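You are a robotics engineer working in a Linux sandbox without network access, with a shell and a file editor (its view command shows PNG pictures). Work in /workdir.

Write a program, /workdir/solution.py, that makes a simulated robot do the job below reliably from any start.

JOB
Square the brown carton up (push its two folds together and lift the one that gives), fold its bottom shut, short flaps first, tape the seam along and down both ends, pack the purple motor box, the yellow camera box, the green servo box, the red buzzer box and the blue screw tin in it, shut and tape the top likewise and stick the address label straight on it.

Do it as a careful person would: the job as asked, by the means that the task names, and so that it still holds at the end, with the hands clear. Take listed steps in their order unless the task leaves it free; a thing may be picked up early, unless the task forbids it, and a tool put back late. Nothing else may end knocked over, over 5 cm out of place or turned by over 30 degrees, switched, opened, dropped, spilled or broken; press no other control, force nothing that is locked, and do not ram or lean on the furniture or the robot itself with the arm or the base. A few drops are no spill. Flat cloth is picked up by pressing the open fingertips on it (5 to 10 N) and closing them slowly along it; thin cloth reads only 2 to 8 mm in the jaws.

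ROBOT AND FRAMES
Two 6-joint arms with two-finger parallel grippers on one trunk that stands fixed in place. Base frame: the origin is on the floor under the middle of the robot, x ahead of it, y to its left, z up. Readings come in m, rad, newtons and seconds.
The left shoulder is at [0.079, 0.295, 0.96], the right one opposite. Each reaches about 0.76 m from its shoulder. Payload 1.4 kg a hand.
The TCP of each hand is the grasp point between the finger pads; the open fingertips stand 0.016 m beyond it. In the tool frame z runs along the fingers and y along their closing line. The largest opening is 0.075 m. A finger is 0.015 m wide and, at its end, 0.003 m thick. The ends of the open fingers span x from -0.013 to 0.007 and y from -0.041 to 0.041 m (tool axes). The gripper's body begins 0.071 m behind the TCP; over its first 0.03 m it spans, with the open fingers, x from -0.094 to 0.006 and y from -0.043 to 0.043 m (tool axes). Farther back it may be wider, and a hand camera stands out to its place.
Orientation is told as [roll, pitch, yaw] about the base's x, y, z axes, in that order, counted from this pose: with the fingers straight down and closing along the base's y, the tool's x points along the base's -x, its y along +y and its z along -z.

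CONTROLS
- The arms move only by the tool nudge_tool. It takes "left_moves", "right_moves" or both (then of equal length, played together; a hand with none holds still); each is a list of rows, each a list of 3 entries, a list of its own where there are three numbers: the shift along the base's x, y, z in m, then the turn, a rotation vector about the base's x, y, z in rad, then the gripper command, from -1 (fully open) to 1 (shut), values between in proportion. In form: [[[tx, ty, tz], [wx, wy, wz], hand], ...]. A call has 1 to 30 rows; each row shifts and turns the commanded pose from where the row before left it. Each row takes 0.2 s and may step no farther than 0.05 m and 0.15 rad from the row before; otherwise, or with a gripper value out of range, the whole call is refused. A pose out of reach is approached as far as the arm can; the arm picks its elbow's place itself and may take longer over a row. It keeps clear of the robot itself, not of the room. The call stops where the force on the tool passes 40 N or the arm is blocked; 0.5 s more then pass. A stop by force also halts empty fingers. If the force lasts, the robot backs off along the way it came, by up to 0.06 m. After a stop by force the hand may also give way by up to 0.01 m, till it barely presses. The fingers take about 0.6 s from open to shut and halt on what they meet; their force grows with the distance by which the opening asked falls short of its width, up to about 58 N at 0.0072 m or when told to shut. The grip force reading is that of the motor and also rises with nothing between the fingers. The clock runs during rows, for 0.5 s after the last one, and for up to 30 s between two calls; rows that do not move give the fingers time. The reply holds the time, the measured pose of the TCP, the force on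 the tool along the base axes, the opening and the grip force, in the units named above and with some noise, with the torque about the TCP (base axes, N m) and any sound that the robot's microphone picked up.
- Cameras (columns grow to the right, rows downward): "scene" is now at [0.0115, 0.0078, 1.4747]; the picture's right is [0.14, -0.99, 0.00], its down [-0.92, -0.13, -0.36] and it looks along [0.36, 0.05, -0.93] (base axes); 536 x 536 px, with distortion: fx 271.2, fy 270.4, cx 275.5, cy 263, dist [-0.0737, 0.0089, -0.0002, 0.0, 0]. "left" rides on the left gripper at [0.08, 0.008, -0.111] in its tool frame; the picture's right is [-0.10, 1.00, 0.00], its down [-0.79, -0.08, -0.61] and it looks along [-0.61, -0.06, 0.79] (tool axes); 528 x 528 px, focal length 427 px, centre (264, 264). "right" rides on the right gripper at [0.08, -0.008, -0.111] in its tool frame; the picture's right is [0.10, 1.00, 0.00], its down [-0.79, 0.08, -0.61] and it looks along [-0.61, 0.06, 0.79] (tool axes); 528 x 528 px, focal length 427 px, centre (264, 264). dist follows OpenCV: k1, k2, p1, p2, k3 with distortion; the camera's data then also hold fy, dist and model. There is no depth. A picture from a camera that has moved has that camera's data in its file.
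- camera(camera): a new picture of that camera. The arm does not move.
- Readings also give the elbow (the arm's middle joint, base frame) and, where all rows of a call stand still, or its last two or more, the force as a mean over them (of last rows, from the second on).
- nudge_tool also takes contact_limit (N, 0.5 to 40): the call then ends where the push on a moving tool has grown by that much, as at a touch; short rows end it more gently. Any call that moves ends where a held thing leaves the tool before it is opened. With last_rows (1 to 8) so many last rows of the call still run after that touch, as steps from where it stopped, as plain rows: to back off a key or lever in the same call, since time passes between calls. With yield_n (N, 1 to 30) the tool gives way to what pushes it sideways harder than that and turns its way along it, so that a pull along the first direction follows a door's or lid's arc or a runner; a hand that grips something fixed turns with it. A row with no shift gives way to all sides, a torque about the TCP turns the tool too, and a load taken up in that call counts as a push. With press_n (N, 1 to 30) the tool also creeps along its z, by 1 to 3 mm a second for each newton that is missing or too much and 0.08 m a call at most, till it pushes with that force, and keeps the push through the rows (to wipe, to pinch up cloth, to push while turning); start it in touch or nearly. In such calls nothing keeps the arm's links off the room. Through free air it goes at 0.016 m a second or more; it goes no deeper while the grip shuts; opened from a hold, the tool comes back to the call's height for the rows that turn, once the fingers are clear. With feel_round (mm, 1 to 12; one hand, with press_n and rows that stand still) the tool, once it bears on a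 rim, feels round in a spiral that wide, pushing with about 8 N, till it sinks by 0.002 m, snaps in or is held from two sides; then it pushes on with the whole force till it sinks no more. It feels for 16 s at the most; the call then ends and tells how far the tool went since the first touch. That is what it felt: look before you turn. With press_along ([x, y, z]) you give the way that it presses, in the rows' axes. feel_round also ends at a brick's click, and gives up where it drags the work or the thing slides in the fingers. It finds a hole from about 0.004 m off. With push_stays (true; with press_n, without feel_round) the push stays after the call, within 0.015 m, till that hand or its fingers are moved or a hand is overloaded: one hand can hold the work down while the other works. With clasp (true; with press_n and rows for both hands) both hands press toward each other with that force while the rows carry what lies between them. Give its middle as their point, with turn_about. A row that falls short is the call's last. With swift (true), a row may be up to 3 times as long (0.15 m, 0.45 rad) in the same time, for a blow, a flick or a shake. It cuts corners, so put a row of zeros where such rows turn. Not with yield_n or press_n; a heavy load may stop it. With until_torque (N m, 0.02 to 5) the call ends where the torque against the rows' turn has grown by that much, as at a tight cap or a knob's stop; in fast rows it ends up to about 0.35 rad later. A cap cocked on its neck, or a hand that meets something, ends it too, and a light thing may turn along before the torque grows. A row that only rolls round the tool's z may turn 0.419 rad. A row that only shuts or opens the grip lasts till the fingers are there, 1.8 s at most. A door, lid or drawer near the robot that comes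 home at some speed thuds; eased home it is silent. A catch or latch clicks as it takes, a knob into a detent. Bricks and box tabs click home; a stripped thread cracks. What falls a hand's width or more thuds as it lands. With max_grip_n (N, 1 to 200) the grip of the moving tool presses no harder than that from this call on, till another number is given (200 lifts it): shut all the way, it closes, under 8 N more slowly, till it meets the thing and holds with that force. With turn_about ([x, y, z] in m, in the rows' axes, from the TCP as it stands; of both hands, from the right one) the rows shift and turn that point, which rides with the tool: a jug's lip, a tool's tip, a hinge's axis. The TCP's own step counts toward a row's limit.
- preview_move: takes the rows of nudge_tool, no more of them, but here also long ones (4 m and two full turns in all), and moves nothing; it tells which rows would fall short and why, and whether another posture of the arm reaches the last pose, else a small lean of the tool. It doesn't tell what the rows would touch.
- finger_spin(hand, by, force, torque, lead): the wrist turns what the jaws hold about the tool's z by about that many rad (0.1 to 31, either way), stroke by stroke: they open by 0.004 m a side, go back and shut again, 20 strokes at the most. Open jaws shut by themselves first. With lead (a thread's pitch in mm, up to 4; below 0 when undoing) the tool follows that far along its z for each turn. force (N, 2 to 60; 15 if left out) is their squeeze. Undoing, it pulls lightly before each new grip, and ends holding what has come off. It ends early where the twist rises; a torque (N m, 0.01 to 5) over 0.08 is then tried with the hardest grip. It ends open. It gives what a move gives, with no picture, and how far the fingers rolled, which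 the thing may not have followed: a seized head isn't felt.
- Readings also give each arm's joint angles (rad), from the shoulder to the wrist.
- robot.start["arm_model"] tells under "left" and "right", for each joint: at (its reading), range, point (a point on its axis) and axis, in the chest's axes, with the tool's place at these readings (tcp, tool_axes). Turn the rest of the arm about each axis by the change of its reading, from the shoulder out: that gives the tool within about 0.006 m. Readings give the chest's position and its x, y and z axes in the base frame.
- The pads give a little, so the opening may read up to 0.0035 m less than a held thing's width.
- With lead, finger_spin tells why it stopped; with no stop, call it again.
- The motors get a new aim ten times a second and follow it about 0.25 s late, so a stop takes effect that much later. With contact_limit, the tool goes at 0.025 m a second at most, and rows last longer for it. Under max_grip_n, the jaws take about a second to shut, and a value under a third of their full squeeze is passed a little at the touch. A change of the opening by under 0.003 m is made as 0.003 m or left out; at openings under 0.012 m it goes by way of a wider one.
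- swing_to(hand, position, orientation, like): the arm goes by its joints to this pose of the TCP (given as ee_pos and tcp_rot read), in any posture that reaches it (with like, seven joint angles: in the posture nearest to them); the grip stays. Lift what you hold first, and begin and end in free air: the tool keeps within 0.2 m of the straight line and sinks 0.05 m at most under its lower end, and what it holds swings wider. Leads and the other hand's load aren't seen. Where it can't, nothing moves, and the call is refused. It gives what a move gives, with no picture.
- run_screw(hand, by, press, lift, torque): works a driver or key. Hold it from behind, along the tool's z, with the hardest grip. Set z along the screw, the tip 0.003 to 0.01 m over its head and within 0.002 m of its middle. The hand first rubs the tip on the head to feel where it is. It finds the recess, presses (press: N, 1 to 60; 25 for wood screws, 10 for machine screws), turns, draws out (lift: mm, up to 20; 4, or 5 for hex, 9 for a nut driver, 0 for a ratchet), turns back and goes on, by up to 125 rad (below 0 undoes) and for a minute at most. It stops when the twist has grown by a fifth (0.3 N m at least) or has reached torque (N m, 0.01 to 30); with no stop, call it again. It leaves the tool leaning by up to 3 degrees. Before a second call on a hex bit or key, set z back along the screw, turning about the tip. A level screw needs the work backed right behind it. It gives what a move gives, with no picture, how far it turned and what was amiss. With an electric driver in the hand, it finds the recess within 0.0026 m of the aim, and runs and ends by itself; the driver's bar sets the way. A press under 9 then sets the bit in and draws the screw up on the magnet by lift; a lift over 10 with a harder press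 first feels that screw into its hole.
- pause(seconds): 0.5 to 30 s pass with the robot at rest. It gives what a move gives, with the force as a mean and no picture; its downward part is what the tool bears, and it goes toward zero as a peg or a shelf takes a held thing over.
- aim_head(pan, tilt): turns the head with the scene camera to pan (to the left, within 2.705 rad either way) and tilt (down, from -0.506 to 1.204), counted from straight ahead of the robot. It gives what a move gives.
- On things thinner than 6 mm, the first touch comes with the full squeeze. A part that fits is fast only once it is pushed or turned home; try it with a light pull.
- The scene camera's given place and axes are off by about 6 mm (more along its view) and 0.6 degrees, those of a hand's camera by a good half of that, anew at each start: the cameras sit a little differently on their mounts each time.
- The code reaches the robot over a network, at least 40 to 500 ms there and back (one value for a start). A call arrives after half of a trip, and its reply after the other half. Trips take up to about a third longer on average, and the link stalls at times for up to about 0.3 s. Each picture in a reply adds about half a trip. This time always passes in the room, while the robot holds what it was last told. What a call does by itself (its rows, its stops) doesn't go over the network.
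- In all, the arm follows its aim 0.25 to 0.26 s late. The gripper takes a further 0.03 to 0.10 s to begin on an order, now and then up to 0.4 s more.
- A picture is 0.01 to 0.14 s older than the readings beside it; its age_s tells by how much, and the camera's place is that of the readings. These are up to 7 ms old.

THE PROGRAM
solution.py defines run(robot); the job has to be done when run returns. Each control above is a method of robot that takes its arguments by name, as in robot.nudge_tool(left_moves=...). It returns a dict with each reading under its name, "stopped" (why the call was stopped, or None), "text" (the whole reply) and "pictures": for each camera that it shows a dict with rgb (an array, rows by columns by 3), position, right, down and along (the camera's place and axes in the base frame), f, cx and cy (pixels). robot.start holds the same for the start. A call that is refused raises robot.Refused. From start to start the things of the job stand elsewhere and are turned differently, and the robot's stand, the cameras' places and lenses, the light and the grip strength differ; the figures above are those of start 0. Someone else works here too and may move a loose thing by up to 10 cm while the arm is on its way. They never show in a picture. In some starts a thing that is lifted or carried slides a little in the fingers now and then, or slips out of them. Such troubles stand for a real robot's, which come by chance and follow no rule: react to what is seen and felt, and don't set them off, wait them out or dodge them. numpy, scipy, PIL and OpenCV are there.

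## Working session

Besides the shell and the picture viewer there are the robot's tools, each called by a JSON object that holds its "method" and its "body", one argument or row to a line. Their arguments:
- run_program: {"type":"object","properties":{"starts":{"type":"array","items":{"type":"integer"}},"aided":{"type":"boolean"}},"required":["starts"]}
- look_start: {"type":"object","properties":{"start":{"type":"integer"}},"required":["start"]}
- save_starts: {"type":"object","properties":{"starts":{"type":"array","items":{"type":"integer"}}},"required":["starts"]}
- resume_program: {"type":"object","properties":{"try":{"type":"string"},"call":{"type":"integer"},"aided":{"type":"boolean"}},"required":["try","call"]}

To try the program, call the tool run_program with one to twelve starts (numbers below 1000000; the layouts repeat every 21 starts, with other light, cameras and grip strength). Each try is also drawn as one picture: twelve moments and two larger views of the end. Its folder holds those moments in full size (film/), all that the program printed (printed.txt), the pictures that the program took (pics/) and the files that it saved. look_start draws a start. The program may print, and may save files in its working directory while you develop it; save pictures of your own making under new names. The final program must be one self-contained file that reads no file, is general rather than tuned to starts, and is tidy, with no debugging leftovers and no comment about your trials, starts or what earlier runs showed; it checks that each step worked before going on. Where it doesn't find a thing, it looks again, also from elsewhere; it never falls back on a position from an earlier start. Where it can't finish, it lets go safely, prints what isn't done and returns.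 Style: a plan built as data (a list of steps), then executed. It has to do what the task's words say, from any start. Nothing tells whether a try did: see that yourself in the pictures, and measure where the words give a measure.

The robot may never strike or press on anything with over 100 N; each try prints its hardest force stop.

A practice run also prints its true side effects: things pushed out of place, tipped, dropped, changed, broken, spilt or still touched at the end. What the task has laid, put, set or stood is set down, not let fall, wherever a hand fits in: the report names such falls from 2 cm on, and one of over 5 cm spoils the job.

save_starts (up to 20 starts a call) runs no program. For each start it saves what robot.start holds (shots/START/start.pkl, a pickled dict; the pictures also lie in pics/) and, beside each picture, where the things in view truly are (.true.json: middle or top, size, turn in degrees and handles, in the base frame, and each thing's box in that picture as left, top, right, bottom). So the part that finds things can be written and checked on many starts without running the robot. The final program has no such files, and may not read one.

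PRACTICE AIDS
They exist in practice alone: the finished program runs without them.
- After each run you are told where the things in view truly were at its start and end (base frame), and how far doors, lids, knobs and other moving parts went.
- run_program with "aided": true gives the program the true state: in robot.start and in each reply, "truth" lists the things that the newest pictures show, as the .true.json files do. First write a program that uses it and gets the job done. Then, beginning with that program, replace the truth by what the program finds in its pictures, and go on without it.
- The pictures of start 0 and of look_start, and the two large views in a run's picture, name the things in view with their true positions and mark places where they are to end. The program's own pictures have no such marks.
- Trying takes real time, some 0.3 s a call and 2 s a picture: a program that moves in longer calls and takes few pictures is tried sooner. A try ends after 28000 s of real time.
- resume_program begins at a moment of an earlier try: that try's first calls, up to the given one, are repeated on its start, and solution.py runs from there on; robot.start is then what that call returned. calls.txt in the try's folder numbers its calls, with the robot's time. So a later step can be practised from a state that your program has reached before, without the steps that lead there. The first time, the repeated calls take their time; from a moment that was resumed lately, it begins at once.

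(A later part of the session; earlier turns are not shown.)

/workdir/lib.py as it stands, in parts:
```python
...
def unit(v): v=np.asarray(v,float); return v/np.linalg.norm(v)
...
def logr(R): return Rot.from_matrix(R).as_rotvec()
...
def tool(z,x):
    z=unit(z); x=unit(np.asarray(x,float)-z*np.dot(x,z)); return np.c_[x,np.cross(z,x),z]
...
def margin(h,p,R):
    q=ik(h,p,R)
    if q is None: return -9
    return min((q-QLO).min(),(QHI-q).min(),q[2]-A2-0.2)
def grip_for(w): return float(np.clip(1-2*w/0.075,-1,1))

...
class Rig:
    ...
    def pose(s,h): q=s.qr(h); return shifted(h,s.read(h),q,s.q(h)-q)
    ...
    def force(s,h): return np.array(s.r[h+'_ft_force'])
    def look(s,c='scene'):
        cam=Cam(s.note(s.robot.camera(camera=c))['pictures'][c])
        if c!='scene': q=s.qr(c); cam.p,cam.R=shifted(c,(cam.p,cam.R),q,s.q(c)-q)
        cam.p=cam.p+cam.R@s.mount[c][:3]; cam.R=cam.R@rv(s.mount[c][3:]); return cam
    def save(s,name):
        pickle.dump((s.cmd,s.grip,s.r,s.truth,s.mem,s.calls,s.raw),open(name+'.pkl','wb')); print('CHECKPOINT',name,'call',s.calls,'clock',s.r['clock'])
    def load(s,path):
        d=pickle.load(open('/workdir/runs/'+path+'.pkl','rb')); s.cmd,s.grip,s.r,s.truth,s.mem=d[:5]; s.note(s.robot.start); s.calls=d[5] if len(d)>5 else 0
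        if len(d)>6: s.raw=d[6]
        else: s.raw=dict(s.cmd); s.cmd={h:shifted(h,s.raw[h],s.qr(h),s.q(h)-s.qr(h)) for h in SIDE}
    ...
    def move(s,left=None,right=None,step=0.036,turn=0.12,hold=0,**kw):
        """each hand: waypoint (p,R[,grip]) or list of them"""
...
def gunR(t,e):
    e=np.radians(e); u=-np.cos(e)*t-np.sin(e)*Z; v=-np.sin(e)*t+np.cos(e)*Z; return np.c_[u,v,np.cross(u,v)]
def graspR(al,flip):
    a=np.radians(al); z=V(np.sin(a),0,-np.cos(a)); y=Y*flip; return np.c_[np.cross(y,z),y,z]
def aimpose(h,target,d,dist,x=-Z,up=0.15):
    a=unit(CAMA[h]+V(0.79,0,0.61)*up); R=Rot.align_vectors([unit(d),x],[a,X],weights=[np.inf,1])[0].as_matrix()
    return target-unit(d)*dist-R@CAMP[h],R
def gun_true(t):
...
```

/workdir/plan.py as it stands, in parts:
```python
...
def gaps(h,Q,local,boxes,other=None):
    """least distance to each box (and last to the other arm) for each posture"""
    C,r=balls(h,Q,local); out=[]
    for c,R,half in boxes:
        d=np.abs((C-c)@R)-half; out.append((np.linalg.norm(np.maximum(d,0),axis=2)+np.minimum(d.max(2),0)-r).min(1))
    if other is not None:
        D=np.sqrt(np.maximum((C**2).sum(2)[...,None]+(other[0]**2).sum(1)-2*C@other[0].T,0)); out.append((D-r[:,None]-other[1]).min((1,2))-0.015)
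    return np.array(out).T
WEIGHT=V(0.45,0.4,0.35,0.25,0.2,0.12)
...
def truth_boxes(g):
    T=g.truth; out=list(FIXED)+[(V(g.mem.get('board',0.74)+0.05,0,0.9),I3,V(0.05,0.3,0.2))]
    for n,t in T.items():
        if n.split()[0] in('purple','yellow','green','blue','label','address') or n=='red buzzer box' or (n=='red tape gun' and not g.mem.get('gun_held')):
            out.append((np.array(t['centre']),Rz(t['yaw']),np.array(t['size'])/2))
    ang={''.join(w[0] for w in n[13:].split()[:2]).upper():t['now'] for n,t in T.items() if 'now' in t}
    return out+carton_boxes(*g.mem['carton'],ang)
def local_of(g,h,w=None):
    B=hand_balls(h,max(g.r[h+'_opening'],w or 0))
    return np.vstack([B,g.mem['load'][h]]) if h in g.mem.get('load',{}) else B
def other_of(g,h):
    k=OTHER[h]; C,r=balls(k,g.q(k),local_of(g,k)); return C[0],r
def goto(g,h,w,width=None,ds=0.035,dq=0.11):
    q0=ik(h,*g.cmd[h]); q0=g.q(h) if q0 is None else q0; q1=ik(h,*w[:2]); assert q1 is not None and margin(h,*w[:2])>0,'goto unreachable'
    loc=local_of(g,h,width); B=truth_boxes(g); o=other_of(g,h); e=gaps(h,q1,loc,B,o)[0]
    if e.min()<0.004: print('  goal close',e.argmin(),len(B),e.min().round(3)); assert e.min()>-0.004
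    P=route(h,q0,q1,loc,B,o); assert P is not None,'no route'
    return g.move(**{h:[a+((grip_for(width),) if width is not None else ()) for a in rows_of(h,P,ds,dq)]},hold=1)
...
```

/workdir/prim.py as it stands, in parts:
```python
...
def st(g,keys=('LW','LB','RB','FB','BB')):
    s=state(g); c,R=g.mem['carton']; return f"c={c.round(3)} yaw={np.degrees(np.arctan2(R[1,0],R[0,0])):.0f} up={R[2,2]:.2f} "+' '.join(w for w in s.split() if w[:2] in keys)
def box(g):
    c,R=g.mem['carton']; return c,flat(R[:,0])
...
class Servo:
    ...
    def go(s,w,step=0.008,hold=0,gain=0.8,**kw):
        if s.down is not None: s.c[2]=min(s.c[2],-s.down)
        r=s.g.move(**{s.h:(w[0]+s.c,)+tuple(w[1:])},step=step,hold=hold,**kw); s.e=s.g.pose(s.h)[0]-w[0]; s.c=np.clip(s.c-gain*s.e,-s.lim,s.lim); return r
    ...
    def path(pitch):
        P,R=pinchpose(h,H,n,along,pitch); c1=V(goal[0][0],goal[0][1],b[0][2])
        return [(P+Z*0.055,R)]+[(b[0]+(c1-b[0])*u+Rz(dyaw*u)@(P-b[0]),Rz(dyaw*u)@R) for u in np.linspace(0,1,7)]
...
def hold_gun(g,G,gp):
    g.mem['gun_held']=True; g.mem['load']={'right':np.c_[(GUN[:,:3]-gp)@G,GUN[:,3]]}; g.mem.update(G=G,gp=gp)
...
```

```bash
cd /workdir
cat >> prim.py <<'EOF'
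ROLLER=V(0.144,-0.053,0)
def gunpose(g,P,t,e):
    Rg=gunR(t,e); return P+Rg@(g.mem['gp']-ROLLER),Rg@g.mem['G']
def roller(g):
    p,R=g.pose('right'); return p+R@g.mem['G'].T@(ROLLER-g.mem['gp'])
def holdpose(c,t,s,z,pitch=30,w=0.05):
    return at(c+t*s+Z*z,tool(-Z-t*np.tan(np.radians(pitch)),t),V(0.003,0,0.016))+(grip_for(w),)
def local(g,P,t): c=g.mem['carton'][0]; return (V((P-c)@t,(P-c)@np.cross(Z,t),(P-c)[2])*1000).round(1)
EOF
cat > solution.py <<'EOF'
import sys; sys.path.insert(0,'/workdir')
from prim import *
def run(robot):
    g=Rig(robot); g.load('054_start4/d'); print(st(g)); c,t=box(g)
    goto(g,'left',holdpose(c,t,0.075,0.115),0.055); s=Servo(g,'left')
    s.go(holdpose(c,t,0.075,0.10,w=0.055))
    for z in(0.085,0.07,0.058,0.05,0.047): s.go(holdpose(c,t,0.075,z,w=0.055-(0.085-z)*0.5))
    print(g.force('left'),s.e,s.c,st(g)); g.move(left=(g.cmd['left'][0]-Z*0.003,None),hold=2); print(g.force('left'),st(g)); g.look('left')
    c,t=box(g); W=lambda s,z,e:gunpose(g,c+t*s+Z*z,t,e)
    goto(g,'right',W(-0.17,0.0,76)); s=Servo(g,'right',lim=0.04)
    for k in range(3): s.go(W(-0.15,0.0,76))
    g.look('right'); print(st(g)); cg,Rg=gun_true(g.truth['red tape gun']); print('roller',local(g,roller(g),t),local(g,cg+Rg@ROLLER,t),np.degrees(logr(Rg@gunR(t,76).T)),s.c)
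    g.mem['sc']=s.c; g.save('a')
EOF
```

```text
(no output)
```

{"method": "resume_program", "body": {
  "try": "054_start4",
  "call": 208,
  "aided": true
}}

```text
start 4: the program ran to its end; ended at 288 s after 19 calls; force stops 0; side effects: pc carton back bottom is still touched; pc carton front bottom is still touched; pc gun is still touched; picture: runs/055_start4/film.png
truly, at the start (base frame, m): brown carton middle [0.453, 0.122, 0.742], turned -90.0 degrees; purple motor box middle [0.457, 0.342, 0.764], turned 11.0 degrees; brown carton inside top [0.414, 0.122, 0.818], turned -90.0 degrees; yellow camera box middle [0.638, -0.199, 0.758], turned -35.0 degrees; green servo box middle [0.503, -0.2, 0.757], turned -158.0 degrees; red buzzer box middle [0.374, 0.324, 0.753], turned 97.0 degrees; blue screw tin middle [0.631, -0.108, 0.756], turned -2.0 degrees; address label middle [0.608, 0.371, 0.815], turned -114.0 degrees; brown carton left bottom flap middle [0.373, 0.157, 0.748], turned to 0.0 degrees (shut 90.0, open 0.0); brown carton front bottom flap middle [0.37, 0.122, 0.742], turned to 0.0 degrees (shut 90.0, open 0.0); brown carton left wall middle [0.453, 0.157, 0.748], turned to 2.0 degrees (shut 90.0, open 0.0); brown carton left top flap middle [0.533, 0.158, 0.748], turned to 0.0 degrees (shut 90.0, open 0.0); red tape gun middle [0.534, -0.318, 0.769], turned 3.0 degrees; brown carton front top flap middle [0.537, 0.122, 0.742], turned to 0.0 degrees (shut 90.0, open 0.0); brown carton back bottom flap middle [0.37, -0.028, 0.751], turned to 0.0 degrees (shut 90.0, open 0.0); brown carton back wall middle [0.454, -0.028, 0.751], turned to 178.0 degrees (shut 90.0, open 0.0)
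truly, at the end (base frame, m): brown carton middle [0.447, -0.056, 0.861], turned -31.0 degrees; purple motor box middle [0.457, 0.342, 0.764], turned 11.0 degrees; brown carton inside top [0.486, 0.009, 0.901], turned -31.0 degrees; yellow camera box middle [0.638, -0.199, 0.758], turned -35.0 degrees; green servo box middle [0.503, -0.2, 0.757], turned -158.0 degrees; red buzzer box middle [0.374, 0.324, 0.753], turned 97.0 degrees; address label middle [0.608, 0.371, 0.815], turned -114.0 degrees; brown carton left bottom flap middle [0.425, 0.045, 0.902], turned to 92.0 degrees (shut 90.0, open 0.0); brown carton left wall middle [0.393, 0.066, 0.861], turned to 87.8 degrees (shut 90.0, open 0.0); red tape gun middle [0.633, -0.074, 1.016], turned -47.0 degrees; brown carton front bottom flap middle [0.467, -0.024, 0.908], turned to 88.4 degrees (shut 90.0, open 0.0); brown carton back bottom flap middle [0.511, 0.04, 0.909], turned to 87.3 degrees (shut 90.0, open 0.0); brown carton back wall middle [0.531, 0.072, 0.861], turned to 92.2 degrees (shut 90.0, open 0.0); brown carton right bottom flap middle [0.553, -0.029, 0.901], turned to 93.3 degrees (shut 90.0, open 0.0); brown carton left top flap middle [0.394, 0.065, 0.782], turned to 1.1 degrees (shut 90.0, open 0.0); brown carton front top flap middle [0.448, -0.056, 0.778], turned to 1.2 degrees (shut 90.0, open 0.0)
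truly, parts that move: brown carton left bottom flap turns from 90 (shut) to 0 (open) degrees: 0 at the start, 0 to 92.1 on the way, 92 at the end; brown carton front bottom flap turns from 90 (shut) to 0 (open) degrees: 0 at the start, -0.4 to 88.7 on the way, 88.4 at the end; brown carton left wall turns from 90 (shut) to 0 (open) degrees: 2 at the start, 2 to 88.1 on the way, 87.8 at the end; brown carton left top flap turns from 90 (shut) to 0 (open) degrees: 0 at the start, 0 to 1.1 on the way, 1.1 at the end; brown carton front top flap turns from 90 (shut) to 0 (open) degrees: 0 at the start, 0 to 1.8 on the way, 1.2 at the end; brown carton back bottom flap turns from 90 (shut) to 0 (open) degrees: 0 at the start, -6.3 to 87.9 on the way, 87.3 at the end; brown carton back wall turns from 90 (shut) to 0 (open) degrees: 178 at the start, 91.9 to 178 on the way, 92.2 at the end; brown carton right bottom flap turns from 90 (shut) to 0 (open) degrees: 93.5 at the start, 93.3 to 93.5 on the way, 93.3 at the end
c=[0.488 0.005 0.861] yaw=149 up=-1.00 LW=88 LB=92 BB=52
[ 2.4 -1.4  7.9] [ 0.0026 -0.0022  0.001 ] [-0.0065  0.0013 -0.0049] c=[0.489 0.007 0.861] yaw=148 up=-1.00 LW=88 LB=92 FB=86 BB=85 RB=93
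[ 1.4 -1.2  7.3] c=[0.489 0.007 0.861] yaw=148 up=-1.00 LW=88 LB=92 FB=88 BB=87 RB=93
c=[0.489 0.008 0.861] yaw=148 up=-1.00 LW=88 LB=92 FB=88 BB=87 RB=93
roller [-134.2   15.8   -6.5] [-141.8    0.9    3.3] [-1.0922  3.8796 -0.6755] [0.009  0.0022 0.0188]
CHECKPOINT a call 227 clock 287.3
```

```bash
cd /workdir; CROP=130,60,300 python see.py 3 520 -4:-1 ; ls runs/055*/pics runs/055*/film
```

```text
/workdir/runs/055_start4 7 pics
runs/055_start4/film:
00_202s.png
01_213s.png
02_231s.png
03_244s.png
04_260s.png
05_266s.png
06_266s.png
07_266s.png
08_275s.png
09_276s.png
10_288s.png
11_288s.png

runs/055_start4/pics:
248_scene.json
248_scene.png
249_scene.json
249_scene.png
257_scene.json
257_scene.png
259_scene.json
259_scene.png
260_left.json
260_left.png
266_right.json
266_right.png
267_scene.json
267_scene.png
```

View /workdir/v/a.png

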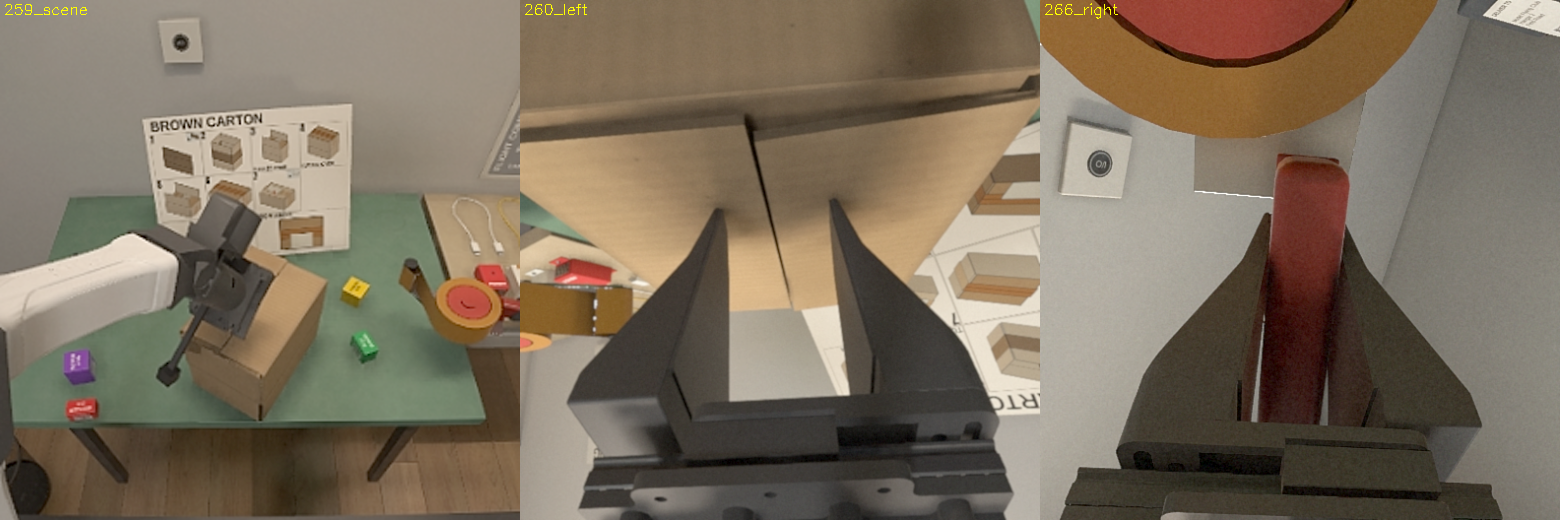

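```bash
cd /workdir; cat >> prim.py <<'EOF'
def regun(g,cam='right'):
    g.look(cam); cg,Rg=gun_true(g.truth['red tape gun']); p,R=g.pose('right'); hold_gun(g,Rg.T@R,Rg.T@(p-cg))
EOF
cat > solution.py <<'EOF'
import sys; sys.path.insert(0,'/workdir')
from prim import *
def run(robot):
    g=Rig(robot); g.load('055_start4/a'); c,t=box(g); regun(g); print(g.mem['gp'],np.degrees(logr(g.mem['G']@graspR(20,-1).T)))
    W=lambda s,z,e:gunpose(g,c+t*s+Z*z,t,e); s=Servo(g,'right',lim=0.04); s.c=g.mem['sc']
    def info(tag): print(tag,local(g,roller(g),t),g.force('right'),(s.c*1000).round(),st(g,('FB','BB')))
    for k in range(2): s.go(W(-0.14,0.0,78))
    info('near')
    def push(S,z,e):
        s.go(W(S,z,e),gain=0,step=0.004); s.c-=0.6*(s.e-t*(s.e@t))
    for S in(-0.128,-0.122,-0.116,-0.110): push(S,0,78); info(S)
    g.save('a')
    for z in(0.01,0.02,0.03,0.04,0.047): push(-0.110,z,78); info(z)
    g.look('left'); g.mem['sc']=s.c; g.save('b')
    for a in(30,60,90): s.go(W(-0.111-0.008*np.cos(np.radians(a)),0.047+0.008*np.sin(np.radians(a)),76),gain=0.4); info(a)
    for S in(-0.10,-0.085,-0.07): s.go(W(S,0.054,72),gain=0.4); info(S)
    g.look('left'); g.mem['sc']=s.c; g.save('c'); print(g.r['text'][:600])
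EOF
```

```text
(no output)
```

{"method": "resume_program", "body": {
  "try": "055_start4",
  "call": 227,
  "aided": true
}}

```text
start 4: the program ran to its end; ended at 308 s after 36 calls; force stops 0; side effects: pc carton back bottom is still touched; pc carton front bottom is still touched; pc gun is still touched; picture: runs/056_start4/film.png
truly, at the start (base frame, m): brown carton middle [0.453, 0.122, 0.742], turned -90.0 degrees; purple motor box middle [0.457, 0.342, 0.764], turned 11.0 degrees; brown carton inside top [0.414, 0.122, 0.818], turned -90.0 degrees; yellow camera box middle [0.638, -0.199, 0.758], turned -35.0 degrees; green servo box middle [0.503, -0.2, 0.757], turned -158.0 degrees; red buzzer box middle [0.374, 0.324, 0.753], turned 97.0 degrees; blue screw tin middle [0.631, -0.108, 0.756], turned -2.0 degrees; address label middle [0.608, 0.371, 0.815], turned -114.0 degrees; brown carton left bottom flap middle [0.373, 0.157, 0.748], turned to 0.0 degrees (shut 90.0, open 0.0); brown carton front bottom flap middle [0.37, 0.122, 0.742], turned to 0.0 degrees (shut 90.0, open 0.0); brown carton left wall middle [0.453, 0.157, 0.748], turned to 2.0 degrees (shut 90.0, open 0.0); brown carton left top flap middle [0.533, 0.158, 0.748], turned to 0.0 degrees (shut 90.0, open 0.0); red tape gun middle [0.534, -0.318, 0.769], turned 3.0 degrees; brown carton front top flap middle [0.537, 0.122, 0.742], turned to 0.0 degrees (shut 90.0, open 0.0); brown carton back bottom flap middle [0.37, -0.028, 0.751], turned to 0.0 degrees (shut 90.0, open 0.0); brown carton back wall middle [0.454, -0.028, 0.751], turned to 178.0 degrees (shut 90.0, open 0.0)
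truly, at the end (base frame, m): brown carton middle [0.447, -0.056, 0.861], turned -31.0 degrees; purple motor box middle [0.457, 0.342, 0.764], turned 11.0 degrees; brown carton inside top [0.486, 0.01, 0.901], turned -31.0 degrees; yellow camera box middle [0.638, -0.199, 0.758], turned -35.0 degrees; green servo box middle [0.503, -0.2, 0.757], turned -158.0 degrees; red buzzer box middle [0.374, 0.324, 0.753], turned 97.0 degrees; address label middle [0.608, 0.371, 0.815], turned -114.0 degrees; brown carton left bottom flap middle [0.423, 0.048, 0.902], turned to 92.0 degrees (shut 90.0, open 0.0); brown carton back bottom flap middle [0.505, 0.044, 0.908], turned to 88.3 degrees (shut 90.0, open 0.0); red tape gun middle [0.552, -0.029, 1.073], turned -34.0 degrees; brown carton front bottom flap middle [0.466, -0.023, 0.908], turned to 88.9 degrees (shut 90.0, open 0.0); brown carton left wall middle [0.39, 0.068, 0.861], turned to 90.3 degrees (shut 90.0, open 0.0); brown carton back wall middle [0.525, 0.077, 0.861], turned to 89.7 degrees (shut 90.0, open 0.0); brown carton right bottom flap middle [0.549, -0.028, 0.901], turned to 93.3 degrees (shut 90.0, open 0.0); brown carton left top flap middle [0.39, 0.068, 0.782], turned to 1.1 degrees (shut 90.0, open 0.0); brown carton front top flap middle [0.447, -0.055, 0.778], turned to 0.8 degrees (shut 90.0, open 0.0)
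truly, parts that move: brown carton left bottom flap turns from 90 (shut) to 0 (open) degrees: 0 at the start, 0 to 92 on the way, 92 at the end; brown carton front bottom flap turns from 90 (shut) to 0 (open) degrees: 0 at the start, 0 to 88.9 on the way, 88.9 at the end; brown carton left wall turns from 90 (shut) to 0 (open) degrees: 2 at the start, 2 to 90.3 on the way, 90.3 at the end; brown carton left top flap turns from 90 (shut) to 0 (open) degrees: 0 at the start, 0 to 1.1 on the way, 1.1 at the end; brown carton front top flap turns from 90 (shut) to 0 (open) degrees: 0 at the start, 0 to 1.2 on the way, 0.8 at the end; brown carton back bottom flap turns from 90 (shut) to 0 (open) degrees: 0 at the start, 0 to 88.3 on the way, 88.3 at the end; brown carton back wall turns from 90 (shut) to 0 (open) degrees: 178 at the start, 89.7 to 178 on the way, 89.7 at the end; brown carton right bottom flap turns from 90 (shut) to 0 (open) degrees: 93.4 at the start, 93.3 to 93.4 on the way, 93.3 at the end
[-0.0487 -0.0203  0.0083] [-0.2766 -3.5756 -1.0336]
near [-126.4   16.7   -7.9] [10.3  2.5 -1.2] [ 9.  2. 20.] c=[0.488 0.007 0.861] yaw=148 up=-1.00 FB=88 BB=87
-0.128 [-123.5   12.6    0.3] [10.3  1.2 -1.7] [ 9.  3. 19.] c=[0.488 0.007 0.861] yaw=148 up=-1.00 FB=88 BB=87
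-0.122 [-123.    12.9    0.4] [11.1  1.6 -0.9] [ 9.  3. 19.] c=[0.488 0.007 0.861] yaw=148 up=-1.00 FB=88 BB=87
-0.116 [-122.5   12.3    0.8] [10.3  2.  -1.2] [10.  3. 18.] c=[0.488 0.007 0.861] yaw=148 up=-1.00 FB=88 BB=87
-0.11 [-122.2   11.5    1.5] [ 9.6  1.5 -1.1] [ 9.  3. 17.] c=[0.488 0.007 0.861] yaw=148 up=-1.00 FB=88 BB=87
CHECKPOINT a call 239 clock 294.4
0.01 [-122.6    7.5   10.5] [ 2.4 -1.2 -7.4] [ 9.  2. 17.] c=[0.488 0.007 0.861] yaw=148 up=-1.00 FB=88 BB=87
0.02 [-123.     7.    22.7] [-1.1 -1.6 -7.8] [ 8.  1. 15.] c=[0.488 0.007 0.861] yaw=148 up=-1.00 FB=88 BB=87
0.03 [-123.4    7.9   33.2] [-1.8 -1.8 -8.7] [ 8.  1. 13.] c=[0.488 0.007 0.861] yaw=148 up=-1.00 FB=88 BB=87
0.04 [-122.1    8.3   43.7] [-7.4 -2.1 -7.6] [ 9.  1. 11.] c=[0.488 0.007 0.861] yaw=148 up=-1.00 FB=88 BB=87
0.047 [-119.6    7.9   47.6] [-7.7 -2.7 -8.5] [ 9.  2. 10.] c=[0.488 0.007 0.861] yaw=148 up=-1.00 FB=88 BB=87
CHECKPOINT b call 250 clock 300.6
30 [-120.4    8.5   47.1] [7.  0.5 0.3] [ 6.  4. 11.] c=[0.489 0.008 0.861] yaw=148 up=-1.00 FB=88 BB=87
60 [-119.2    7.4   50.4] [-0.3 -1.9 -7.7] [ 4.  5. 13.] c=[0.489 0.008 0.861] yaw=148 up=-1.00 FB=88 BB=87
90 [-117.4    9.4   53.5] [10.3  0.9  1.3] [ 1.  6. 13.] c=[0.489 0.008 0.861] yaw=148 up=-1.00 FB=88 BB=87
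-0.1 [-108.7   10.3   55.3] [9.9 1.1 1.5] [-0.  7. 13.] c=[0.486 0.01  0.861] yaw=149 up=-1.00 BB=88 FB=89
  SOUND heard rip
-0.085 [-86.4   2.   59.4] [6.8 2.  3. ] [-1.  6. 11.] c=[0.486 0.011 0.861] yaw=149 up=-1.00 BB=88 FB=89
-0.07 [-69.8   1.8  59.6] [6.  1.4 2.6] [0. 4. 8.] c=[0.486 0.011 0.861] yaw=149 up=-1.00 BB=88 FB=89
CHECKPOINT c call 263 clock 308.0
taken
```

```bash
cd /workdir; CROP=180,110,200 python see.py 3 520 '*left' -2:-1 
```

```text
/workdir/runs/056_start4 20 pics
```

View /workdir/v/a.png

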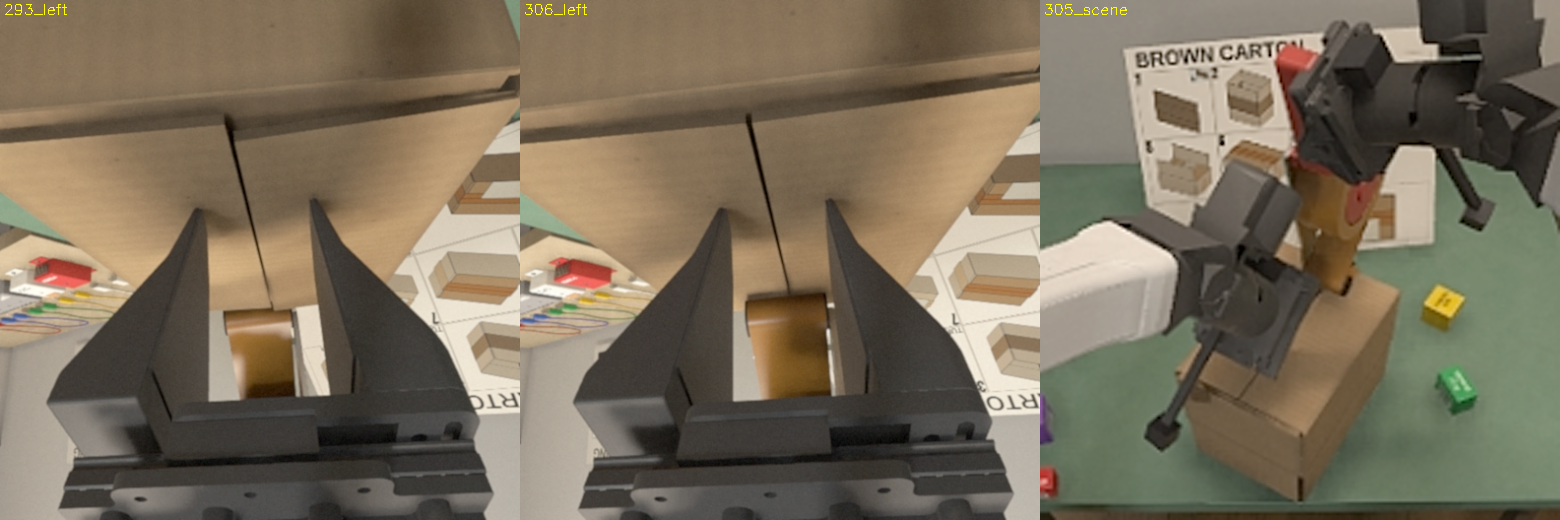

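```bash
cd /workdir; cat > solution.py <<'EOF'
import sys; sys.path.insert(0,'/workdir')
from prim import *
def run(robot):
    g=Rig(robot); g.load('056_start4/c'); c,t=box(g)
    W=lambda s,z,e:gunpose(g,c+t*s+Z*z,t,e); s=Servo(g,'right',lim=0.04); s.c=g.mem['sc']
    def info(tag): print(tag,local(g,roller(g),t),g.force('right'),(s.c*1000).round(),st(g,('FB','BB')))
    for S in(-0.055,-0.04): s.go(W(S,0.055,70),gain=0.4); info(S)
    p,R=g.cmd['left']; g.move(left=[(p+Z*0.03,R),(p+Z*0.06+t*0.05+Y*0.05,R)]); info('off')
    w=aimpose('left',c-t*0.05+Z*0.05,unit(V(0.3,-0.8,-0.6)),0.27,x=V(-1,0,0.)); print(margin('left',*w)); goto(g,'left',w,0.075); g.look('left')
    for S in(-0.02,0.0,0.02): s.go(W(S,0.055,65),gain=0.4); info(S)
    g.look('left'); g.mem['sc']=s.c; g.save('a'); print([t['name'] for t in g.r['truth']])
EOF
```

```text
(no output)
```

{"method": "resume_program", "body": {
  "try": "056_start4",
  "call": 263,
  "aided": true
}}

```text
start 4: the program crashed; ended at 312 s after 6 calls; force stops 0; side effects: pc gun is still touched; picture: runs/057_start4/film.png
truly, at the start (base frame, m): brown carton middle [0.453, 0.122, 0.742], turned -90.0 degrees; purple motor box middle [0.457, 0.342, 0.764], turned 11.0 degrees; brown carton inside top [0.414, 0.122, 0.818], turned -90.0 degrees; yellow camera box middle [0.638, -0.199, 0.758], turned -35.0 degrees; green servo box middle [0.503, -0.2, 0.757], turned -158.0 degrees; red buzzer box middle [0.374, 0.324, 0.753], turned 97.0 degrees; blue screw tin middle [0.631, -0.108, 0.756], turned -2.0 degrees; address label middle [0.608, 0.371, 0.815], turned -114.0 degrees; brown carton left bottom flap middle [0.373, 0.157, 0.748], turned to 0.0 degrees (shut 90.0, open 0.0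); brown carton front bottom flap middle [0.37, 0.122, 0.742], turned to 0.0 degrees (shut 90.0, open 0.0); brown carton left wall middle [0.453, 0.157, 0.748], turned to 2.0 degrees (shut 90.0, open 0.0); brown carton left top flap middle [0.533, 0.158, 0.748], turned to 0.0 degrees (shut 90.0, open 0.0); red tape gun middle [0.534, -0.318, 0.769], turned 3.0 degrees; brown carton front top flap middle [0.537, 0.122, 0.742], turned to 0.0 degrees (shut 90.0, open 0.0); brown carton back bottom flap middle [0.37, -0.028, 0.751], turned to 0.0 degrees (shut 90.0, open 0.0); brown carton back wall middle [0.454, -0.028, 0.751], turned to 178.0 degrees (shut 90.0, open 0.0)
truly, at the end (base frame, m): brown carton middle [0.447, -0.056, 0.861], turned -31.0 degrees; purple motor box middle [0.457, 0.342, 0.764], turned 11.0 degrees; brown carton inside top [0.486, 0.01, 0.901], turned -31.0 degrees; yellow camera box middle [0.638, -0.199, 0.758], turned -35.0 degrees; green servo box middle [0.503, -0.2, 0.757], turned -158.0 degrees; red buzzer box middle [0.374, 0.324, 0.753], turned 97.0 degrees; brown carton left bottom flap middle [0.423, 0.049, 0.902], turned to 92.0 degrees (shut 90.0, open 0.0); red tape gun middle [0.525, -0.011, 1.073], turned -32.0 degrees; brown carton back bottom flap middle [0.505, 0.044, 0.908], turned to 88.3 degrees (shut 90.0, open 0.0); brown carton left wall middle [0.39, 0.068, 0.861], turned to 90.3 degrees (shut 90.0, open 0.0); brown carton front bottom flap middle [0.466, -0.023, 0.908], turned to 88.9 degrees (shut 90.0, open 0.0); brown carton back wall middle [0.525, 0.077, 0.861], turned to 89.7 degrees (shut 90.0, open 0.0); brown carton right bottom flap middle [0.549, -0.028, 0.901], turned to 93.3 degrees (shut 90.0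, open 0.0); brown carton left top flap middle [0.39, 0.068, 0.782], turned to 1.1 degrees (shut 90.0, open 0.0); brown carton front top flap middle [0.447, -0.055, 0.778], turned to 0.8 degrees (shut 90.0, open 0.0); brown carton right wall middle [0.582, -0.047, 0.861], turned to 90.3 degrees (shut 90.0, open 0.0)
truly, parts that move: brown carton left bottom flap turns from 90 (shut) to 0 (open) degrees: 0 at the start, 0 to 92 on the way, 92 at the end; brown carton front bottom flap turns from 90 (shut) to 0 (open) degrees: 0 at the start, 0 to 88.9 on the way, 88.9 at the end; brown carton left wall turns from 90 (shut) to 0 (open) degrees: 2 at the start, 2 to 90.3 on the way, 90.3 at the end; brown carton left top flap turns from 90 (shut) to 0 (open) degrees: 0 at the start, 0 to 1.1 on the way, 1.1 at the end; brown carton front top flap turns from 90 (shut) to 0 (open) degrees: 0 at the start, 0 to 1.2 on the way, 0.8 at the end; brown carton back bottom flap turns from 90 (shut) to 0 (open) degrees: 0 at the start, 0 to 88.3 on the way, 88.3 at the end; brown carton back wall turns from 90 (shut) to 0 (open) degrees: 178 at the start, 89.7 to 178 on the way, 89.7 at the end; brown carton right bottom flap turns from 90 (shut) to 0 (open) degrees: 93.3 at the start, 93.3 to 93.3 on the way, 93.3 at the end
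  SOUND heard rip
-0.055 [-53.4   0.6  59.9] [5.4 2.2 4.4] [-0.  3.  6.] c=[0.486 0.011 0.861] yaw=149 up=-1.00 BB=88 FB=89
  SOUND heard rip
-0.04 [-43.1  -0.2  59.8] [5.4 2.5 4. ] [-1.  3.  4.] c=[0.486 0.011 0.861] yaw=149 up=-1.00 BB=88 FB=89
  SHORT left hand  row 1 (row 1: the arm would meet the other arm; short by 0.005 m and 0.0 rad)
off [-43.1  -0.2  60. ] [4.8 1.  2.9] [-1.  3.  4.] c=[0.486 0.011 0.861] yaw=149 up=-1.00 BB=88 FB=89
-9
Traceback (most recent call last):
  File "solution.py", line 9, in run
    w=aimpose('left',c-t*0.05+Z*0.05,unit(V(0.3,-0.8,-0.6)),0.27,x=V(-1,0,0.)); print(margin('left',*w)); goto(g,'left',w,0.075); g.look('left')
                                                                                                          ~~~~^^^^^^^^^^^^^^^^^^
  File "/workdir/plan.py", line 93, in goto
    q0=ik(h,*g.cmd[h]); q0=g.q(h) if q0 is None else q0; q1=ik(h,*w[:2]); assert q1 is not None and margin(h,*w[:2])>0,'goto unreachable'
                                                                                 ^^^^^^^^^^^^^^^^^^^^^^^^^^^^^^^^^^^^^
AssertionError: goto unreachable
```

```bash
cd /workdir; CROP=180,110,200 python see.py 3 520 '*left' -2:-1 
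```

```text
/workdir/runs/057_start4 4 pics
```

View /workdir/v/a.png

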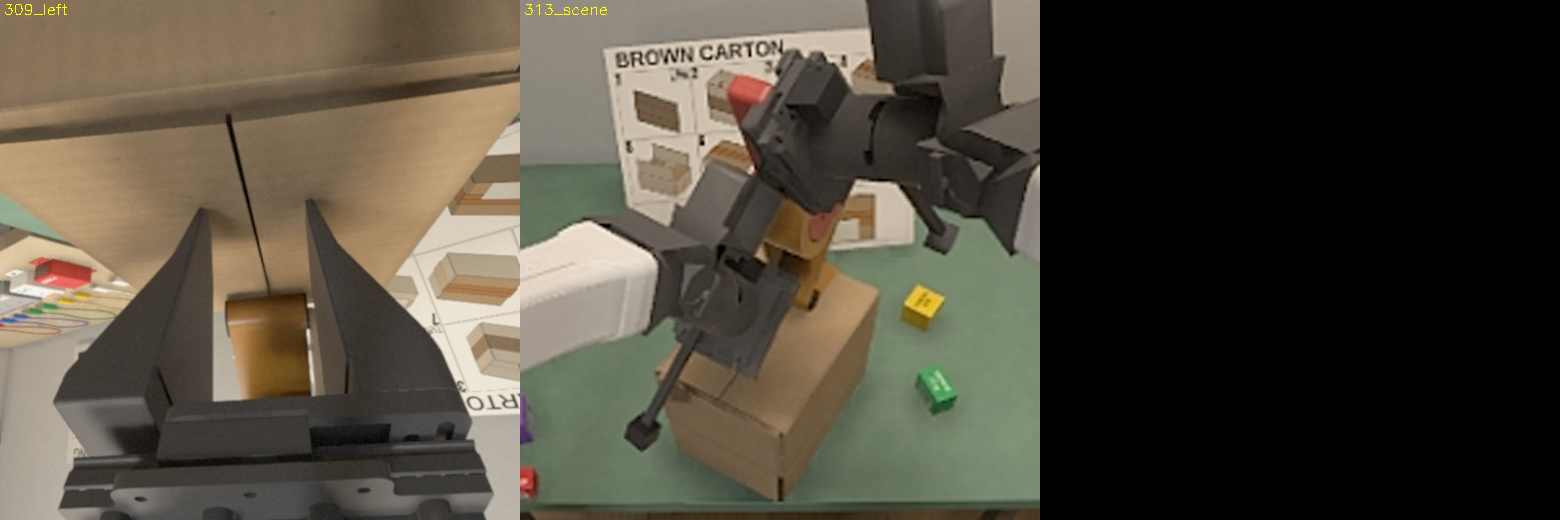

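```bash
cd /workdir; cat >> prim.py <<'EOF'
def vantage(g,h,target,d,dist,n=400,keep=0.03):
    rng=np.random.default_rng(0); C=[]; q0=g.q(h)
    for k in range(n):
        dd=unit(unit(d)+rng.normal(0,0.25,3)*rng.random()); ds=dist*np.exp(rng.normal(0,0.12)); w=aimpose(h,target,dd,ds,x=rng.normal(0,1,3),up=0.2)
        if margin(h,*w)>0.1: C.append((np.arccos(min(1,dd@unit(d)))*3+abs(np.log(ds/dist))*3+np.linalg.norm((ik(h,*w)-q0)*WEIGHT),w))
    for cost,w in sorted(C,key=lambda a:a[0]):
        if gaps(h,ik(h,*w),local_of(g,h,0.075),truth_boxes(g),other_of(g,h)).min()>keep: return w
def peek(g,h,target,d,dist):
    w=vantage(g,h,target,d,dist)
    if w is None: print('no vantage'); return
    goto(g,h,w,0.075); return g.look(h)
EOF
cat > solution.py <<'EOF'
import sys; sys.path.insert(0,'/workdir')
from prim import *
def run(robot):
    g=Rig(robot); g.load('056_start4/c'); c,t=box(g)
    W=lambda s,z,e:gunpose(g,c+t*s+Z*z,t,e); s=Servo(g,'right',lim=0.04); s.c=g.mem['sc']
    def info(tag): print(tag,local(g,roller(g),t),g.force('right'),(s.c*1000).round(),st(g,('FB','BB')))
    p,R=g.cmd['left']; g.move(left=[(p+Z*0.015+t*0.005,R),(p+Z*0.03+t*0.05+Y*0.08,R)]); info('off')
    n=np.cross(t,Z); peek(g,'left',c-t*0.1+Z*0.04,-n*0.8-Z*0.5+t*0.1,0.25)
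    for S in(-0.055,-0.04,-0.02,0.0,0.02): s.go(W(S,0.055,70),gain=0.4); info(S)
    g.look('left'); g.mem['sc']=s.c; g.save('a'); print([t['name'] for t in g.r['truth']])
EOF
```

```text
(no output)
```

{"method": "resume_program", "body": {
  "try": "056_start4",
  "call": 263,
  "aided": true
}}

```text
start 4: the program ran to its end; ended at 324 s after 15 calls; force stops 0; side effects: pc gun is still touched; picture: runs/058_start4/film.png
truly, at the start (base frame, m): brown carton middle [0.453, 0.122, 0.742], turned -90.0 degrees; purple motor box middle [0.457, 0.342, 0.764], turned 11.0 degrees; brown carton inside top [0.414, 0.122, 0.818], turned -90.0 degrees; yellow camera box middle [0.638, -0.199, 0.758], turned -35.0 degrees; green servo box middle [0.503, -0.2, 0.757], turned -158.0 degrees; red buzzer box middle [0.374, 0.324, 0.753], turned 97.0 degrees; blue screw tin middle [0.631, -0.108, 0.756], turned -2.0 degrees; address label middle [0.608, 0.371, 0.815], turned -114.0 degrees; brown carton left bottom flap middle [0.373, 0.157, 0.748], turned to 0.0 degrees (shut 90.0, open 0.0); brown carton front bottom flap middle [0.37, 0.122, 0.742], turned to 0.0 degrees (shut 90.0, open 0.0); brown carton left wall middle [0.453, 0.157, 0.748], turned to 2.0 degrees (shut 90.0, open 0.0); brown carton left top flap middle [0.533, 0.158, 0.748], turned to 0.0 degrees (shut 90.0, open 0.0); red tape gun middle [0.534, -0.318, 0.769], turned 3.0 degrees; brown carton front top flap middle [0.537, 0.122, 0.742], turned to 0.0 degrees (shut 90.0, open 0.0); brown carton back bottom flap middle [0.37, -0.028, 0.751], turned to 0.0 degrees (shut 90.0, open 0.0); brown carton back wall middle [0.454, -0.028, 0.751], turned to 178.0 degrees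 (shut 90.0, open 0.0)
truly, at the end (base frame, m): brown carton middle [0.447, -0.056, 0.861], turned -31.0 degrees; purple motor box middle [0.457, 0.342, 0.764], turned 11.0 degrees; brown carton inside top [0.486, 0.01, 0.901], turned -31.0 degrees; yellow camera box middle [0.638, -0.199, 0.758], turned -35.0 degrees; green servo box middle [0.503, -0.2, 0.757], turned -158.0 degrees; red buzzer box middle [0.374, 0.324, 0.753], turned 97.0 degrees; blue screw tin middle [0.631, -0.108, 0.756], turned -2.0 degrees; address label middle [0.608, 0.371, 0.815], turned -114.0 degrees; red tape gun middle [0.474, 0.022, 1.073], turned -28.0 degrees; brown carton back bottom flap middle [0.505, 0.044, 0.908], turned to 88.3 degrees (shut 90.0, open 0.0); brown carton back wall middle [0.525, 0.077, 0.861], turned to 89.7 degrees (shut 90.0, open 0.0); brown carton right bottom flap middle [0.549, -0.028, 0.901], turned to 93.3 degrees (shut 90.0, open 0.0); brown carton left bottom flap middle [0.423, 0.049, 0.902], turned to 92.0 degrees (shut 90.0, open 0.0); brown carton front bottom flap middle [0.466, -0.023, 0.908], turned to 88.7 degrees (shut 90.0, open 0.0); brown carton right wall middle [0.582, -0.047, 0.861], turned to 90.3 degrees (shut 90.0, open 0.0); brown carton back top flap middle [0.524, 0.076, 0.778], turned to 1.1 degrees (shut 90.0, open 0.0)
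truly, parts that move: brown carton left bottom flap turns from 90 (shut) to 0 (open) degrees: 0 at the start, 0 to 92 on the way, 92 at the end; brown carton front bottom flap turns from 90 (shut) to 0 (open) degrees: 0 at the start, 0 to 88.9 on the way, 88.7 at the end; brown carton left wall turns from 90 (shut) to 0 (open) degrees: 2 at the start, 2 to 90.3 on the way, 90.3 at the end; brown carton left top flap turns from 90 (shut) to 0 (open) degrees: 0 at the start, 0 to 1.1 on the way, 1.1 at the end; brown carton front top flap turns from 90 (shut) to 0 (open) degrees: 0 at the start, 0 to 0.8 on the way, 0.8 at the end; brown carton back bottom flap turns from 90 (shut) to 0 (open) degrees: 0 at the start, 0 to 88.3 on the way, 88.3 at the end; brown carton back wall turns from 90 (shut) to 0 (open) degrees: 178 at the start, 89.7 to 178 on the way, 89.7 at the end; brown carton right bottom flap turns from 90 (shut) to 0 (open) degrees: 93.3 at the start, 93.3 to 93.3 on the way, 93.3 at the end
  SOUND heard rip
off [-69.4   3.1  59.4] [5.2 2.8 1.2] [0. 4. 8.] c=[0.486 0.011 0.861] yaw=149 up=-1.00 BB=88 FB=89
-0.055 [-53.7   0.7  59.7] [3.9 0.9 2.1] [-0.  3.  6.] c=[0.486 0.011 0.861] yaw=149 up=-1.00 BB=88 FB=89
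  SOUND heard rip
-0.04 [-42.    0.9  60.1] [5.1 1.6 2.9] [-0.  3.  4.] c=[0.486 0.011 0.861] yaw=149 up=-1.00 BB=88 FB=89
  SOUND heard rip
-0.02 [-26.7   0.   60.5] [5.3 1.6 3.2] [-1.  3.  3.] c=[0.486 0.011 0.861] yaw=149 up=-1.00 BB=88 FB=89
  SOUND heard rip
0.0 [-3.4 -3.5 61.2] [5.2 2.6 3. ] [-1.  2.  1.] c=[0.486 0.011 0.861] yaw=149 up=-1.00 BB=88 FB=89
  SOUND heard rip
0.02 [13.7 -4.3 61.4] [4.9 1.8 3.9] [-2.  1. -1.] c=[0.486 0.011 0.861] yaw=149 up=-1.00 BB=88 FB=89
CHECKPOINT a call 278 clock 323.3
['brown carton', 'purple motor box', 'brown carton inside', 'yellow camera box', 'green servo box', 'red buzzer box', 'blue screw tin', 'address label', 'red tape gun', 'brown carton back bottom flap', 'brown carton back wall', 'brown carton right bottom flap', 'brown carton left bottom flap', 'brown carton front bottom flap', 'brown carton right wall', 'brown carton back top flap']
```

```bash
cd /workdir; CROP=180,110,200 python see.py 2 700 '*left' -2:-1 
```

```text
/workdir/runs/058_start4 9 pics
```

View /workdir/v/a.png

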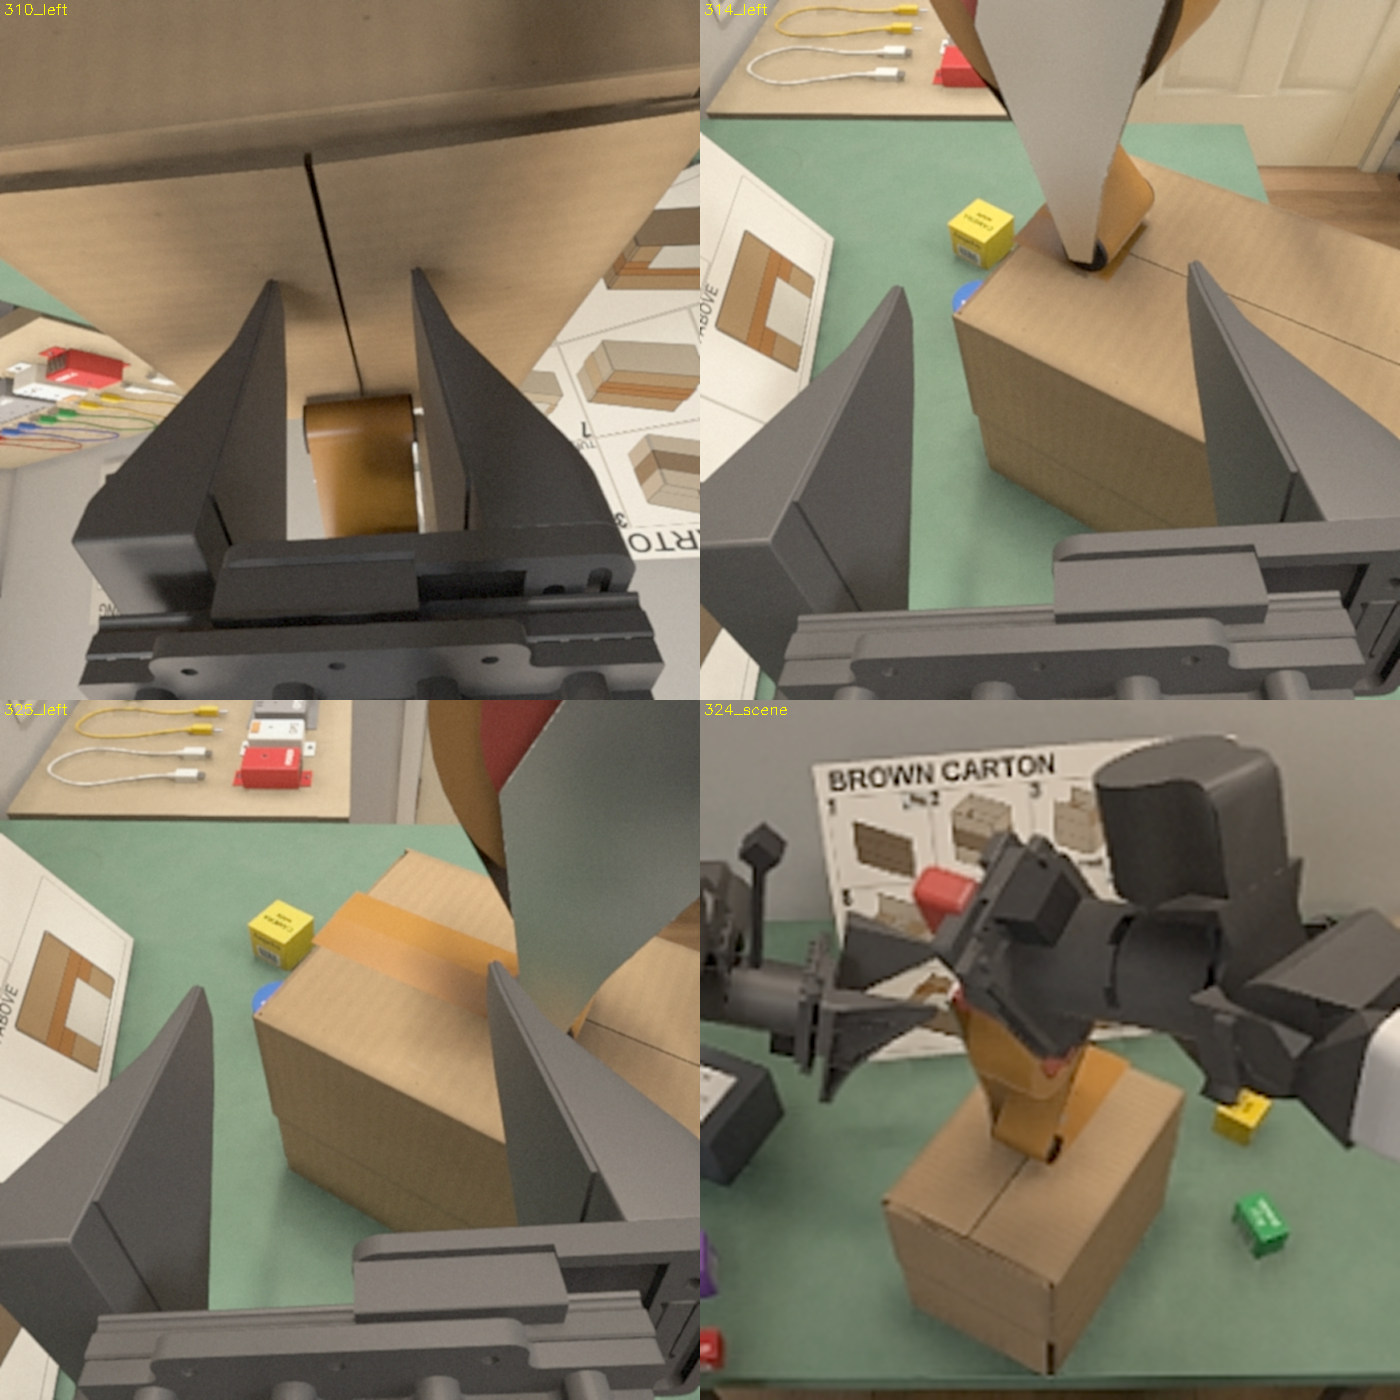

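```bash
cd /workdir
cat > solution.py <<'EOF'
import sys; sys.path.insert(0,'/workdir')
from prim import *
def run(robot):
    g=Rig(robot); g.load('058_start4/a'); c,t=box(g); regun(g); print(g.mem['gp'],np.degrees(logr(g.mem['G']@graspR(20,-1).T)))
    W=lambda s,z,e:gunpose(g,c+t*s+Z*z,t,e); s=Servo(g,'right',lim=0.04); s.c=g.mem['sc']; s.c[2]=0.004
    def info(tag): print(tag,local(g,roller(g),t),g.force('right'),(s.c*1000).round(),st(g,('FB','BB')))
    n=np.cross(t,Z); peek(g,'left',c+t*0.12+Z*0.03,-n*0.8-Z*0.3-t*0.1,0.28)
    def go(S,z,e,nrm):
        s.go(W(S,z,e),gain=0,step=0.006,turn=0.05); s.c-=0.5*(s.e-nrm*(s.e@nrm))
    for S,e in((0.04,64),(0.06,58),(0.08,52),(0.10,47),(0.11,45)): go(S,0.055,e,Z); info(S)
    g.look('left'); g.mem['sc']=s.c; g.save('a')
    for a in(30,60,90): s.go(W(0.112+0.010*np.sin(np.radians(a)),0.047+0.010*np.cos(np.radians(a)),44),gain=0.5); info(a)
    g.look('left')
    for z in(0.035,0.02,0.008,0): s.go(W(0.122,z,44),gain=0.5); info(z)
    g.look('left'); g.mem['sc']=s.c; g.save('b')
    for e in(52,60,68,76): s.go(W(0.123,0,e),gain=0.5,turn=0.05); info(e); g.look('left')
    g.save('c')
EOF
```

```text
(no output)
```

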